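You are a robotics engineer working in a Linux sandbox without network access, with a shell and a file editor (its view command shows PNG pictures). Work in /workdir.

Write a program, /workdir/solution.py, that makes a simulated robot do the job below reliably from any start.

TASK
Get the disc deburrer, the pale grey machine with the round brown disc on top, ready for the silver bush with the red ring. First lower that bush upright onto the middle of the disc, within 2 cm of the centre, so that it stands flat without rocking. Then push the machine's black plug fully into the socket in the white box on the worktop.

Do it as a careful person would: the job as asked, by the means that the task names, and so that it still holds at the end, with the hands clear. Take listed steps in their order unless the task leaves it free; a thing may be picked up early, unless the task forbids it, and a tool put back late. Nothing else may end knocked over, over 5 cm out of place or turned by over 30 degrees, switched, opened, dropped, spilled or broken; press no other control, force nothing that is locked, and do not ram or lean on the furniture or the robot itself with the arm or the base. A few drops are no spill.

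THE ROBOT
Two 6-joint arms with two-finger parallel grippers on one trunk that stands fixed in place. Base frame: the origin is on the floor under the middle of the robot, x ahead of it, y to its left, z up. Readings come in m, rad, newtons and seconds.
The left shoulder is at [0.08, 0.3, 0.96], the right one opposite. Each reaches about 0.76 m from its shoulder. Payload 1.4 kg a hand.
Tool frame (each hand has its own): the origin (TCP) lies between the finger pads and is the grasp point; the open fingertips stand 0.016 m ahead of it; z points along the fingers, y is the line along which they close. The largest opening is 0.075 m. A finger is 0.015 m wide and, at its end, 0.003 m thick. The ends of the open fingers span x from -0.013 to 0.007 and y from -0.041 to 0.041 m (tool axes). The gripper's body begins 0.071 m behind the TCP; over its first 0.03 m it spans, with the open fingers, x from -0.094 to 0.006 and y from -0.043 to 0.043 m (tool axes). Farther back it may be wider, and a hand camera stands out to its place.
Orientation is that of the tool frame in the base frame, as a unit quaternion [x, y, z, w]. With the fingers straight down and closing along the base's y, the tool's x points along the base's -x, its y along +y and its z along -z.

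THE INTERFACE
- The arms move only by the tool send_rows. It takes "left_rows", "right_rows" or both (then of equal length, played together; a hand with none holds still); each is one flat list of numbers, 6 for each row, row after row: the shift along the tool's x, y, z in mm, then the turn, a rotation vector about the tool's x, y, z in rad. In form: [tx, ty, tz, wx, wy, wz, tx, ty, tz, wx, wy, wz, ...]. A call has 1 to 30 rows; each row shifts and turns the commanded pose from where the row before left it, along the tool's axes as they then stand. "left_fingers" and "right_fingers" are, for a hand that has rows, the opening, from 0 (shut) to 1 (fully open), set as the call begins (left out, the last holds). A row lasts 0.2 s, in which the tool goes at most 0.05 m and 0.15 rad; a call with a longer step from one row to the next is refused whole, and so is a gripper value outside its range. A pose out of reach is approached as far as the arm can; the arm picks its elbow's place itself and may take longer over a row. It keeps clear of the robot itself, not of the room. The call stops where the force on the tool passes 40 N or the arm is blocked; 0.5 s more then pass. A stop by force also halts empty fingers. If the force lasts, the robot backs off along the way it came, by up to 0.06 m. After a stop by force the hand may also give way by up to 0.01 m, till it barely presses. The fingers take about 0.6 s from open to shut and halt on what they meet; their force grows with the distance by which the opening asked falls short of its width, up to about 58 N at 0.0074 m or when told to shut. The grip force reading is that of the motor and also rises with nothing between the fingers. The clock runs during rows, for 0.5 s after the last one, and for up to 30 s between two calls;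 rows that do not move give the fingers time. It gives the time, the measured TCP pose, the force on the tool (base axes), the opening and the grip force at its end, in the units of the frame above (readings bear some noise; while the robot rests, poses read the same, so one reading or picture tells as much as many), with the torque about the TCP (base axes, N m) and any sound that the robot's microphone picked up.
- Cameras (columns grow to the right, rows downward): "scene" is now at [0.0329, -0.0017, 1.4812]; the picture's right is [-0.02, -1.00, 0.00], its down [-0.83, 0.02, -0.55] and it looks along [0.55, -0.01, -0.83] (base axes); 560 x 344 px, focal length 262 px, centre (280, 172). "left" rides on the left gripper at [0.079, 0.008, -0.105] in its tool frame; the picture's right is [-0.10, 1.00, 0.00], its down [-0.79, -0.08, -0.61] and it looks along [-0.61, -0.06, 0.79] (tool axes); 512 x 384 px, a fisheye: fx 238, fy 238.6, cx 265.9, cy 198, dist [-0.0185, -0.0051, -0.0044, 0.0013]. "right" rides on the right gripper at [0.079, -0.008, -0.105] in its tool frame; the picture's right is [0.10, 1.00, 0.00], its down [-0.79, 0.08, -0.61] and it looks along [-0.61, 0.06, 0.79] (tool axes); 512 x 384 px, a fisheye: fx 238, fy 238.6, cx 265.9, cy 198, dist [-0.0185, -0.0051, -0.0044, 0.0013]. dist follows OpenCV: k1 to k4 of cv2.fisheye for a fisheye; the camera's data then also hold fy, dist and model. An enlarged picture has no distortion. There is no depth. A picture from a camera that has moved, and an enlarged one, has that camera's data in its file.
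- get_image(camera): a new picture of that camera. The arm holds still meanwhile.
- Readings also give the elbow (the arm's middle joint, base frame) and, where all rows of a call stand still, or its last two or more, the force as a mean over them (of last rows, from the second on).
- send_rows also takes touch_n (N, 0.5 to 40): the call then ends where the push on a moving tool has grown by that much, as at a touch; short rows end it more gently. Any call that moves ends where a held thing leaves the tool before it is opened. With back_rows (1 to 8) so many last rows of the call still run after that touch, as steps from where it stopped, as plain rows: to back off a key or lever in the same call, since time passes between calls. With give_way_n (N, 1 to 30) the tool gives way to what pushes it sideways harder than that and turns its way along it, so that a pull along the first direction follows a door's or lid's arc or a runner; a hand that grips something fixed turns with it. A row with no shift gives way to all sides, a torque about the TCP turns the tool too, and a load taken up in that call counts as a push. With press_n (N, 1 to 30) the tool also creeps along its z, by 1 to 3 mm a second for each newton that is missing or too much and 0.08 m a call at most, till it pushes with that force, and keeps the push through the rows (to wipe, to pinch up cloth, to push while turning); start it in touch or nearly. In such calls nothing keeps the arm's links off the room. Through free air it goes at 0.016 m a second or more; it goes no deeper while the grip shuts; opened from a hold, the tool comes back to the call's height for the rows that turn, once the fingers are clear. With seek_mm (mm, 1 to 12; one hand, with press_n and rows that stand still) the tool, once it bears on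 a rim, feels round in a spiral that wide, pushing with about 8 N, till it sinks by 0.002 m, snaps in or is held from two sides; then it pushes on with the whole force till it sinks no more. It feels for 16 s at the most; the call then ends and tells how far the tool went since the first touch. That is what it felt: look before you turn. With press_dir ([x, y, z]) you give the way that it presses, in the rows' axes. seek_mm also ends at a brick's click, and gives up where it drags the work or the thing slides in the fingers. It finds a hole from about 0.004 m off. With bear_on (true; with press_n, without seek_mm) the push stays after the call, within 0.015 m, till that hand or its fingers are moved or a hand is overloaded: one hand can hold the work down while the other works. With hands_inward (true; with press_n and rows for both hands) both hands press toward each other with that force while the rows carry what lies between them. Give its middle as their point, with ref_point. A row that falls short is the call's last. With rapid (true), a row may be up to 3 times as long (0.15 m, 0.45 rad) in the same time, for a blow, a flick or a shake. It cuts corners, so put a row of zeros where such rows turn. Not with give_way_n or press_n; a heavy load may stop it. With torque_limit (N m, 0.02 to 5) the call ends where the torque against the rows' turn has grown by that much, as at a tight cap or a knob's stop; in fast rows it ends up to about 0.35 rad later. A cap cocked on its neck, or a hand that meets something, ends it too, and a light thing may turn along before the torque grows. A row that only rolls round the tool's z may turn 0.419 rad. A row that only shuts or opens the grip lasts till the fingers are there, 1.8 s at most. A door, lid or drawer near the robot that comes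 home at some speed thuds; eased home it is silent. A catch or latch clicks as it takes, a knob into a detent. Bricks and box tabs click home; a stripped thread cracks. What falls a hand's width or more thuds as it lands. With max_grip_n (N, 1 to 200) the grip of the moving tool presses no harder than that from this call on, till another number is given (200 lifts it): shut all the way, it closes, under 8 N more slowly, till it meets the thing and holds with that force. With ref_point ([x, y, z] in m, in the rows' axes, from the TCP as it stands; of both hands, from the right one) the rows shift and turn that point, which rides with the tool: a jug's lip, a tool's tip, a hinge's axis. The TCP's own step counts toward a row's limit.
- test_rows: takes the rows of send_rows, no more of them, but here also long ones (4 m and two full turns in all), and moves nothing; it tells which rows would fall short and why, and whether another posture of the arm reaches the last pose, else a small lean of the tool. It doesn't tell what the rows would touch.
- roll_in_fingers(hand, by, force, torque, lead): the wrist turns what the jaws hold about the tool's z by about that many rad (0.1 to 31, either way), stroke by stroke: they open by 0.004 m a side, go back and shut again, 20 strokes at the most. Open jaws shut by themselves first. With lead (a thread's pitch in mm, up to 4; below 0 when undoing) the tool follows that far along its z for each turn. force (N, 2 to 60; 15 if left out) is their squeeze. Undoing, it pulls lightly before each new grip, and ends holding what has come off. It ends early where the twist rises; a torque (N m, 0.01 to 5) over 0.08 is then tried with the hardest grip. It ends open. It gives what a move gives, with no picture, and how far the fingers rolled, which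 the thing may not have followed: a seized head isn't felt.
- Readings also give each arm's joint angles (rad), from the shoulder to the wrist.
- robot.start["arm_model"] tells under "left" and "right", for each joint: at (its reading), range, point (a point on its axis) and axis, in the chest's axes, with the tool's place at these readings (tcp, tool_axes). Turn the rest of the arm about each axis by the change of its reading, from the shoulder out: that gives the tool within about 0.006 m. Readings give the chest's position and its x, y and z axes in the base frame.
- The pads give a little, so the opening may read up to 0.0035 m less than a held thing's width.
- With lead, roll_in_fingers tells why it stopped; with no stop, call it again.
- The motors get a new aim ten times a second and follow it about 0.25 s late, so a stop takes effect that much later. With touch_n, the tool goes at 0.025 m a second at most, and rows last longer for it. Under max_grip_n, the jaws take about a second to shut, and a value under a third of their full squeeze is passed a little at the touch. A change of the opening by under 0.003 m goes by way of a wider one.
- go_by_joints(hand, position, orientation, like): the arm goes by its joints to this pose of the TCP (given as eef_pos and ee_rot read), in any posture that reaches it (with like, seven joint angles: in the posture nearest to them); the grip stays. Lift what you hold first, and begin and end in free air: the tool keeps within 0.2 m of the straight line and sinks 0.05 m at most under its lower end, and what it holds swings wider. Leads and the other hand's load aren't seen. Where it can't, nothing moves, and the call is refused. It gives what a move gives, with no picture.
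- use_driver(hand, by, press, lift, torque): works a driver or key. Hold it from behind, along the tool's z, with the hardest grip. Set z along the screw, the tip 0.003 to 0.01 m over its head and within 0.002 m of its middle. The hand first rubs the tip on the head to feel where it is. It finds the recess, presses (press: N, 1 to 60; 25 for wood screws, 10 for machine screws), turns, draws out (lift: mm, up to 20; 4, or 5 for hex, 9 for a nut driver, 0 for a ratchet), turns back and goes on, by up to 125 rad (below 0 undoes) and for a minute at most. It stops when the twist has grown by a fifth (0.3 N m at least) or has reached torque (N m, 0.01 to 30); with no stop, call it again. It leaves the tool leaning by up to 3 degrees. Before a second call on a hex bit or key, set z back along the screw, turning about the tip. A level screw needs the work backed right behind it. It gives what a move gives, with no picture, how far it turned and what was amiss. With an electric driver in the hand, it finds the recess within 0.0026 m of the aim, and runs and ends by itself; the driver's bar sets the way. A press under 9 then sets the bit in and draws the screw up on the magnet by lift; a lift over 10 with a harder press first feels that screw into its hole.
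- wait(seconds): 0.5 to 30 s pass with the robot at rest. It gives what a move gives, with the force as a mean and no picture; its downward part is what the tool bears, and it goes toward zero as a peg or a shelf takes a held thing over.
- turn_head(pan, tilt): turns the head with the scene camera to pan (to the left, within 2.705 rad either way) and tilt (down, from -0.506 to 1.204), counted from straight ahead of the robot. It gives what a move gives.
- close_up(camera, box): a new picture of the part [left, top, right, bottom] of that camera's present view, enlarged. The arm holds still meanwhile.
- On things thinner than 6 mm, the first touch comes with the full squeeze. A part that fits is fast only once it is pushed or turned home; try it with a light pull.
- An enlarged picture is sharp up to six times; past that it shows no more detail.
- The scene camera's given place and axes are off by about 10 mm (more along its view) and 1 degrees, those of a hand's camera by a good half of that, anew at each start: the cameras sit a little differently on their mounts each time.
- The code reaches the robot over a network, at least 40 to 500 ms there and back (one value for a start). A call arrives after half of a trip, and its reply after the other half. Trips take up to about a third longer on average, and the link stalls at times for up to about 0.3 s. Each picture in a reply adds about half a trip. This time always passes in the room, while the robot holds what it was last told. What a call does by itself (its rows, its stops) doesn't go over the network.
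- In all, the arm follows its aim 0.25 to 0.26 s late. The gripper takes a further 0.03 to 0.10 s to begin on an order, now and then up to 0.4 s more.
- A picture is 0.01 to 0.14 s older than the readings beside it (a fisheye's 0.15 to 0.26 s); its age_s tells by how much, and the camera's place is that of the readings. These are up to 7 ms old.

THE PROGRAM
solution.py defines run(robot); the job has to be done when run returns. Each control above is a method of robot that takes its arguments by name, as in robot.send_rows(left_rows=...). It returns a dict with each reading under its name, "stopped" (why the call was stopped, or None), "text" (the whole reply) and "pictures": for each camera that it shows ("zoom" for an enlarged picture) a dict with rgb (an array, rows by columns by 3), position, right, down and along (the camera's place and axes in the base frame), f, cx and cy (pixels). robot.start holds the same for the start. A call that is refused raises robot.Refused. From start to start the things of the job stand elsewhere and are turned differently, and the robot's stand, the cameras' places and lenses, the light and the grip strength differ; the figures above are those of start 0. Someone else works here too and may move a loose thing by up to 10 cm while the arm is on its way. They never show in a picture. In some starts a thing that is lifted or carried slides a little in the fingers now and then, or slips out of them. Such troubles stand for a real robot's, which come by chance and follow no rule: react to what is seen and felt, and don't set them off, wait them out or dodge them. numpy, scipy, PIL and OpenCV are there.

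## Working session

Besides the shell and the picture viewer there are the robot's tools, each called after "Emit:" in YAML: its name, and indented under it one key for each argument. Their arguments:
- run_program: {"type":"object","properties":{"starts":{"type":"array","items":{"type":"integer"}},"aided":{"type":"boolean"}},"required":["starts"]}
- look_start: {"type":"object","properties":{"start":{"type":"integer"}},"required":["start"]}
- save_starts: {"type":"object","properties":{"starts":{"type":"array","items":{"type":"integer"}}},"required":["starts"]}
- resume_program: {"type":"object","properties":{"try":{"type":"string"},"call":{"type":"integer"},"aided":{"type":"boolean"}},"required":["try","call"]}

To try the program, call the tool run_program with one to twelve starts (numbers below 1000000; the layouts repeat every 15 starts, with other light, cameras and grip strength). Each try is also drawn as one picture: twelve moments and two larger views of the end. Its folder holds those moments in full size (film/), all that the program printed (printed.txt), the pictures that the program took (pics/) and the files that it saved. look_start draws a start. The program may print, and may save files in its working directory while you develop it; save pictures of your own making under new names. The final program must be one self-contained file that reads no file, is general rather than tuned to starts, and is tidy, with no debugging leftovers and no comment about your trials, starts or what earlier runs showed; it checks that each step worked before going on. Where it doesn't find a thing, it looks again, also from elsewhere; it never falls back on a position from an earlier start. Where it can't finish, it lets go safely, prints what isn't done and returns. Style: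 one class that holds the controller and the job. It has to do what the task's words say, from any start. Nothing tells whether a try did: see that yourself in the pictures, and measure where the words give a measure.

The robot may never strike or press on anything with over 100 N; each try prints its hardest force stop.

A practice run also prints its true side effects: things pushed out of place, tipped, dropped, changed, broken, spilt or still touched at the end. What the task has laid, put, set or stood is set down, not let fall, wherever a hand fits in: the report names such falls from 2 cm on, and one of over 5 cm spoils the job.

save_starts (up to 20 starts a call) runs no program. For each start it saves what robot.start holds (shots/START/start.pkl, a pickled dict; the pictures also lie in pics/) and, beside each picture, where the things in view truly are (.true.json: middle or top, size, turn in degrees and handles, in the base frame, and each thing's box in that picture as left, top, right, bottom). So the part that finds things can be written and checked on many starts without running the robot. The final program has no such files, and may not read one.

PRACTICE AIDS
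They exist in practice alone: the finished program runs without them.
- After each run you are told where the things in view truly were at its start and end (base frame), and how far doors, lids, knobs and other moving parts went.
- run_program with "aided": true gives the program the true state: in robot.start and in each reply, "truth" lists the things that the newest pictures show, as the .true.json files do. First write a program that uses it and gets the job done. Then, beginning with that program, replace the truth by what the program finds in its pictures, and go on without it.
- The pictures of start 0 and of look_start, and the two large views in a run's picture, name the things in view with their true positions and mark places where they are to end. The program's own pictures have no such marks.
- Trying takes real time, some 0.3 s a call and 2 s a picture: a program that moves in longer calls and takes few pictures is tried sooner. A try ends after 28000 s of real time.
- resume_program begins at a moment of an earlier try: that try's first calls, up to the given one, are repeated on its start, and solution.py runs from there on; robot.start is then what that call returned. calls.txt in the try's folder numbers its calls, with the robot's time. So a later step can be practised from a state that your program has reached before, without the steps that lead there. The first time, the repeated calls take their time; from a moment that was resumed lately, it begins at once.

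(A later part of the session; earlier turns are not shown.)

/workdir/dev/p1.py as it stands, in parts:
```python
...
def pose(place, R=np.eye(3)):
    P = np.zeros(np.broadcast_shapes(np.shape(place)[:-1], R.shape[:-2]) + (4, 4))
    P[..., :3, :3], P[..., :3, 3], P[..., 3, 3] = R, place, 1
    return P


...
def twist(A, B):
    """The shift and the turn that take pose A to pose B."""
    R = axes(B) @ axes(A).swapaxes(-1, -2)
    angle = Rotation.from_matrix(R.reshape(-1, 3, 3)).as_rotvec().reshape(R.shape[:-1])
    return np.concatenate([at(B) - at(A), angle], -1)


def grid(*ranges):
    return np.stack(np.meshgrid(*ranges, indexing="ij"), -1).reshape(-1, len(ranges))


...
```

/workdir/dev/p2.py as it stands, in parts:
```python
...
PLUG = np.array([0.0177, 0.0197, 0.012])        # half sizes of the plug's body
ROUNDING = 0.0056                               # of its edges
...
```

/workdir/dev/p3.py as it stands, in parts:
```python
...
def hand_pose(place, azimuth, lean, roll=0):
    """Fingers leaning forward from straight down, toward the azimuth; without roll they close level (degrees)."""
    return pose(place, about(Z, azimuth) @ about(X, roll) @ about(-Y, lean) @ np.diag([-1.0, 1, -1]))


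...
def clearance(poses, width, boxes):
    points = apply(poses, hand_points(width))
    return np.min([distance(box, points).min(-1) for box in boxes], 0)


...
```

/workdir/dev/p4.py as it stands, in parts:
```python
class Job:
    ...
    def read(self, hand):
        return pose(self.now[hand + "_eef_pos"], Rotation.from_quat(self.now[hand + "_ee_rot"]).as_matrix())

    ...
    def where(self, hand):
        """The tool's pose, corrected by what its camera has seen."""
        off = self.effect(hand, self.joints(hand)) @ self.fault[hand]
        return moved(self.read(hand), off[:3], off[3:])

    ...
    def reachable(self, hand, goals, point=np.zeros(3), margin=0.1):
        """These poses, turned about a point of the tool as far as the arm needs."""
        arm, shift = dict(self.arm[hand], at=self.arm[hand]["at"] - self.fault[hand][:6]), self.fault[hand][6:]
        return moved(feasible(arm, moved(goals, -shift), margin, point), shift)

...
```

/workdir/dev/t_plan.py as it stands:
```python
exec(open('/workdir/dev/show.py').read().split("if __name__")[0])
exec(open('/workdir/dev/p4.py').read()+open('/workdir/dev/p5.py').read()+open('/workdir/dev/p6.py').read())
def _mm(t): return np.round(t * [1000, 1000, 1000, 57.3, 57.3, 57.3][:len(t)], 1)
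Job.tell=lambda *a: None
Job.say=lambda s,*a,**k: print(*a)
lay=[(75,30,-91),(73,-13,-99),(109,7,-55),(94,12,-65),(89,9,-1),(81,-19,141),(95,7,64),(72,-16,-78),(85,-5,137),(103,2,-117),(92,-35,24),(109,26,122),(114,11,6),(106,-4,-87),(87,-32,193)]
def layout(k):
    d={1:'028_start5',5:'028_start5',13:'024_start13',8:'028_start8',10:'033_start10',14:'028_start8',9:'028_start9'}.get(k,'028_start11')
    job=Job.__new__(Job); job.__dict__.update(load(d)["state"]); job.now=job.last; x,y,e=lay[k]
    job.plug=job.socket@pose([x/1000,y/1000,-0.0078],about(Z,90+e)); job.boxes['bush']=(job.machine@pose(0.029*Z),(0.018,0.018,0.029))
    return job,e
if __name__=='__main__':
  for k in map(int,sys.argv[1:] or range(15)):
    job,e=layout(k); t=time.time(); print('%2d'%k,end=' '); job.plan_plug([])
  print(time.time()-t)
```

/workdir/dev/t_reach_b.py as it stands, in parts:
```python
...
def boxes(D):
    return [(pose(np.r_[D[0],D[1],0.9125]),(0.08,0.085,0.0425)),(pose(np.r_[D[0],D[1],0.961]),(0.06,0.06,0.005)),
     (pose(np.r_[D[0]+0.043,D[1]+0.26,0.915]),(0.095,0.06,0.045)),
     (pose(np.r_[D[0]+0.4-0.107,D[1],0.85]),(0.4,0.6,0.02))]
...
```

View /workdir/dev/t.png

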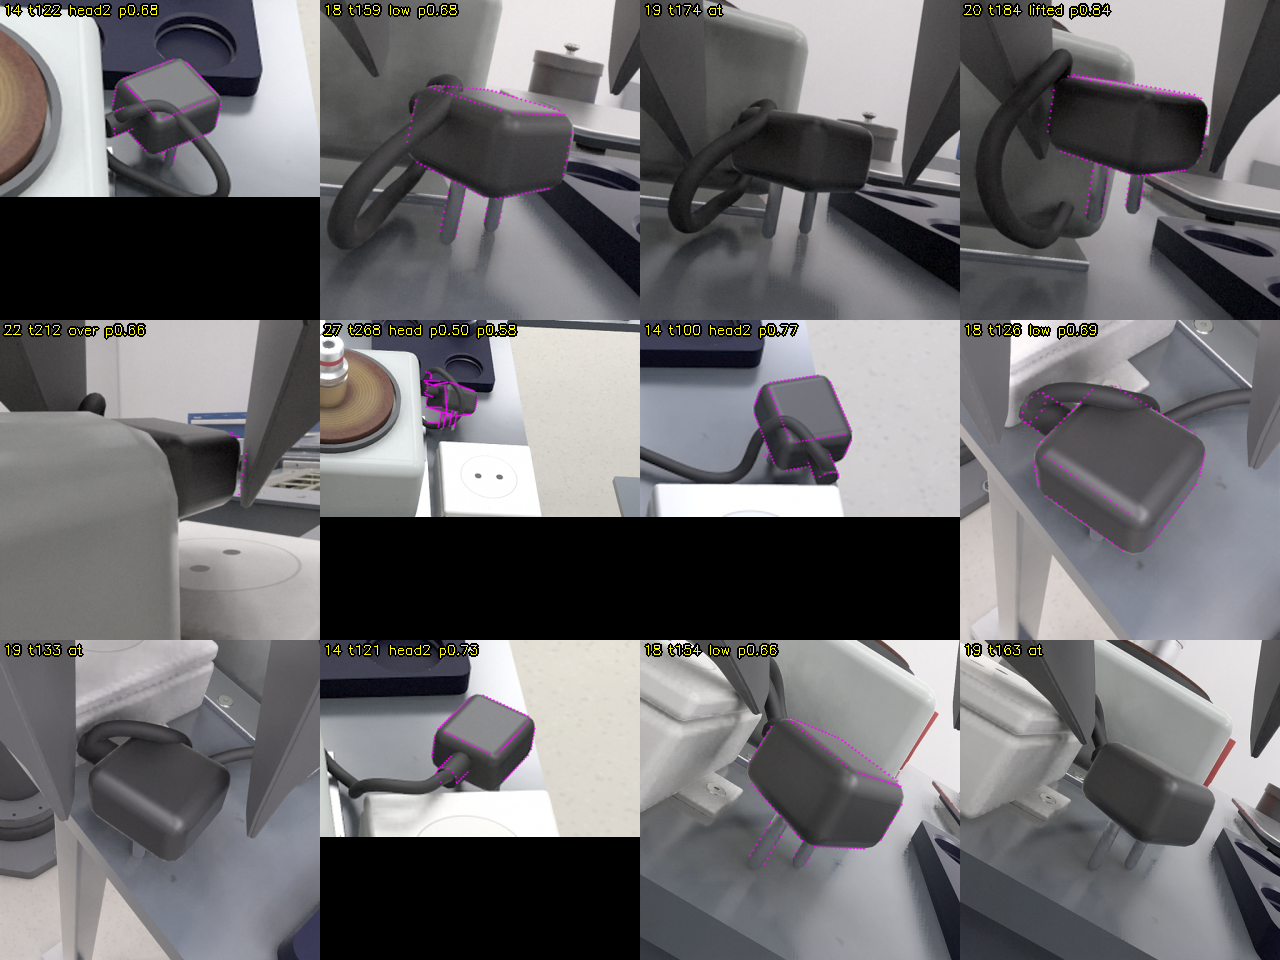

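```bash
cd /workdir/dev; cat > t_or.py <<'E'
exec(open('/workdir/dev/t_plan.py').read().rsplit("if __name__",1)[0])
def study(k):
    job,e=layout(k)
    sw,lean,roll=grid(np.arange(-110,21,10),np.arange(-20,71,10),np.arange(-50,51,10)).T
    g=hand_pose(0*Z,sw-90,lean,roll)@pose(0.004*-Z)
    held=inv(g); n=held[:,1,:3]; w=2*(np.abs(n)@(PLUG-ROUNDING)+ROUNDING)
    hands=job.plug@g
    short=np.degrees(norm(twist(hands,job.reachable('right',hands,margin=0.12)),axis=1))
    c1=clearance(hands,w+0.012,job.boxes.values())*1000
    seat=job.seat(0.004)@g
    short2=np.degrees(norm(twist(seat,job.reachable('right',seat,margin=0.12)),axis=1))
    c2=clearance(seat,w,job.boxes.values())*1000
    cost=(short/4)**2+(short2/6)**2+np.exp(-c1/5)+np.exp(-c2/5)
    print('layout',k,e)
    for s in np.unique(sw):
        idx=np.where(sw==s)[0]; idx=idx[np.argsort(cost[idx])[:3]]
        if cost[idx[0]]<8: print('%4d'%s,' | '.join('L%3d R%3d c%4.1f s%.0f/%.0f g%.0f/%.0f'%(lean[i],roll[i],cost[i],short[i],short2[i],c1[i],c2[i]) for i in idx))
for k in map(int,sys.argv[1:]): study(k)
E
OMP_NUM_THREADS=1 python3 t_or.py 11 5 8 14
```

```text
layout 11 122
 -80 L 40 R 10 c 6.6 s6/7 g-0/-3 | L 40 R 20 c 9.5 s10/0 g4/-5 | L 50 R 50 c10.4 s8/5 g-1/-7
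 -70 L 50 R 10 c 7.1 s1/3 g6/-9 | L 40 R 10 c 7.9 s10/1 g1/4 | L 40 R  0 c 8.3 s5/10 g-6/0
 -60 L 50 R  0 c 0.9 s1/3 g6/7 | L 60 R 10 c 1.6 s0/0 g-1/6 | L 60 R  0 c 1.9 s0/4 g2/1
 -50 L 50 R-10 c 1.5 s0/4 g7/0 | L 60 R  0 c 1.7 s1/0 g2/0 | L 50 R  0 c 3.4 s7/0 g13/4
 -40 L 50 R-10 c 3.0 s5/0 g10/-1 | L 40 R-20 c 4.4 s0/10 g5/-2 | L 40 R-10 c 5.5 s9/1 g7/2
 -30 L 40 R-20 c 2.9 s4/3 g6/-2 | L 30 R-20 c 6.4 s5/10 g1/0 | L 50 R-20 c 6.7 s3/0 g6/-9
 -20 L 40 R-30 c 5.2 s0/2 g2/-7 | L 30 R-20 c 6.2 s8/5 g6/2 | L 50 R-30 c 6.4 s2/0 g3/-9
 -10 L 40 R-40 c 3.2 s0/0 g0/-4 | L 30 R-30 c 3.8 s3/5 g3/-4 | L 40 R-30 c 4.9 s6/0 g3/-3
   0 L 30 R-40 c 2.2 s0/1 g1/-2 | L 20 R-30 c 4.9 s3/9 g-0/1 | L 30 R-30 c 4.9 s8/0 g4/2
  10 L 20 R-30 c 7.1 s9/3 g1/2 | L 20 R-40 c 7.6 s7/5 g0/-5 | L 10 R-30 c10.0 s3/14 g-5/-1
layout 5 141
layout 8 137
-100 L 20 R  0 c 4.6 s1/11 g6/3 | L 20 R 10 c 6.8 s5/13 g10/1 | L 10 R  0 c 8.4 s10/4 g0/14
 -90 L 30 R 10 c 1.3 s0/6 g10/9 | L 20 R  0 c 2.0 s2/6 g7/3 | L 30 R 20 c 3.1 s3/8 g6/6
 -80 L 30 R 10 c 0.6 s2/0 g7/9 | L 20 R  0 c 1.1 s3/3 g6/14 | L 30 R  0 c 1.7 s0/6 g4/13
 -70 L 30 R  0 c 0.7 s0/2 g3/13 | L 40 R 10 c 1.0 s0/0 g4/3 | L 20 R  0 c 1.5 s4/1 g5/14
 -60 L 30 R  0 c 0.7 s1/0 g3/13 | L 50 R 10 c 0.8 s0/0 g3/8 | L 40 R  0 c 1.0 s0/0 g0/13
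 -50 L 40 R  0 c 1.2 s2/0 g0/11 | L 50 R  0 c 1.4 s0/0 g0/4 | L 30 R  0 c 1.7 s4/0 g3/13
 -40 L 30 R-10 c 1.1 s0/0 g1/8 | L 20 R-10 c 1.2 s0/2 g0/9 | L 40 R-10 c 1.8 s0/0 g-1/2
 -30 L 20 R-10 c 1.1 s1/0 g1/9 | L 30 R-10 c 1.1 s2/0 g1/8 | L 40 R-10 c 2.0 s3/0 g2/2
 -20 L 20 R-10 c 1.4 s3/0 g1/9 | L 10 R-10 c 2.2 s0/4 g-3/10 | L 30 R-20 c 2.4 s0/0 g-3/2
 -10 L 10 R-10 c 1.5 s1/2 g-1/10 | L 20 R-20 c 1.6 s0/0 g-1/6 | L 20 R-10 c 2.4 s5/0 g1/10
   0 L 10 R-10 c 3.5 s6/0 g2/11 | L 10 R-20 c 3.9 s6/4 g1/7 | L  0 R-10 c 4.8 s2/10 g-4/12
layout 14 193
-110 L  0 R-10 c 7.3 s4/10 g-6/11 | L 10 R-10 c 8.4 s0/16 g0/10 | L  0 R-20 c10.2 s0/14 g-8/7
-100 L  0 R-10 c 2.0 s1/6 g2/11 | L 10 R-10 c 4.0 s0/11 g3/10 | L 10 R  0 c 6.1 s9/4 g8/14
 -90 L  0 R-10 c 2.4 s0/7 g2/11 | L 10 R-10 c 4.0 s0/11 g4/10 | L 10 R  0 c 5.7 s9/2 g7/14
 -80 L  0 R-10 c 3.3 s0/9 g0/11 | L 10 R-10 c 4.3 s0/11 g-0/10 | L  0 R  0 c 5.0 s8/0 g-1/15
 -70 L  0 R  0 c 3.5 s6/0 g-1/15 | L  0 R-10 c 4.3 s0/10 g-2/11 | L 10 R-10 c 4.4 s0/10 g-2/10
 -60 L  0 R  0 c 2.5 s4/1 g-1/15 | L  0 R-10 c 4.6 s0/11 g-1/11 | L 10 R-10 c 5.0 s5/9 g0/10
```

```bash
cd /workdir/dev; ls; wc -l p*.py devtail.py; cat mk.sh
```

```text
all.png
base.py
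bench.pkl
bench.py
bench_out.pkl
data.py
devtail.py
dv.py
ed.py
exp1.py
exp10.py
exp11.py
exp12.py
exp13.py
exp14.py
exp15.py
exp16.py
exp17.py
exp18.py
exp2.py
exp3.py
exp4.py
exp5.py
exp6.py
exp7.py
exp8.py
exp9.py
geo.py
ident.py
kin.py
mk.sh
old
ov.py
p1.py
p2.py
p3.py
p4.py
p5.py
p6.py
plugs.pkl
reach.py
show.py
sm.sh
t.png
t2.png
t_all.py
t_b.py
t_bush.py
t_col.py
t_dbg.py
t_fuse.py
t_gen.py
t_ik.py
t_lay.py
t_lf.py
t_ly.py
t_m.py
t_mach.py
t_model.py
t_mv.py
t_or.py
t_pb.py
t_plan.py
t_plan2.py
t_plug.py
t_plug2.py
t_plug3.py
t_reach.py
t_reach_b.py
t_seam.py
t_site.py
t_sock.py
t_sock2.py
t_sock3.py
t_stick.py
t_tip.py
t_v.py
t_x.py
tile.py
vis.py
z0.png
  256 p1.py
  242 p2.py
  135 p3.py
  259 p4.py
  171 p5.py
  303 p6.py
   95 devtail.py
 1461 total
#!/bin/bash
# usage: mk.sh < "def main(job)" : dev build
cd /workdir/dev; cat p1.py p2.py p3.py p4.py $(ls p5.py p6.py 2>/dev/null) devtail.py - > /workdir/solution.py; python3 -m py_compile /workdir/solution.py
```

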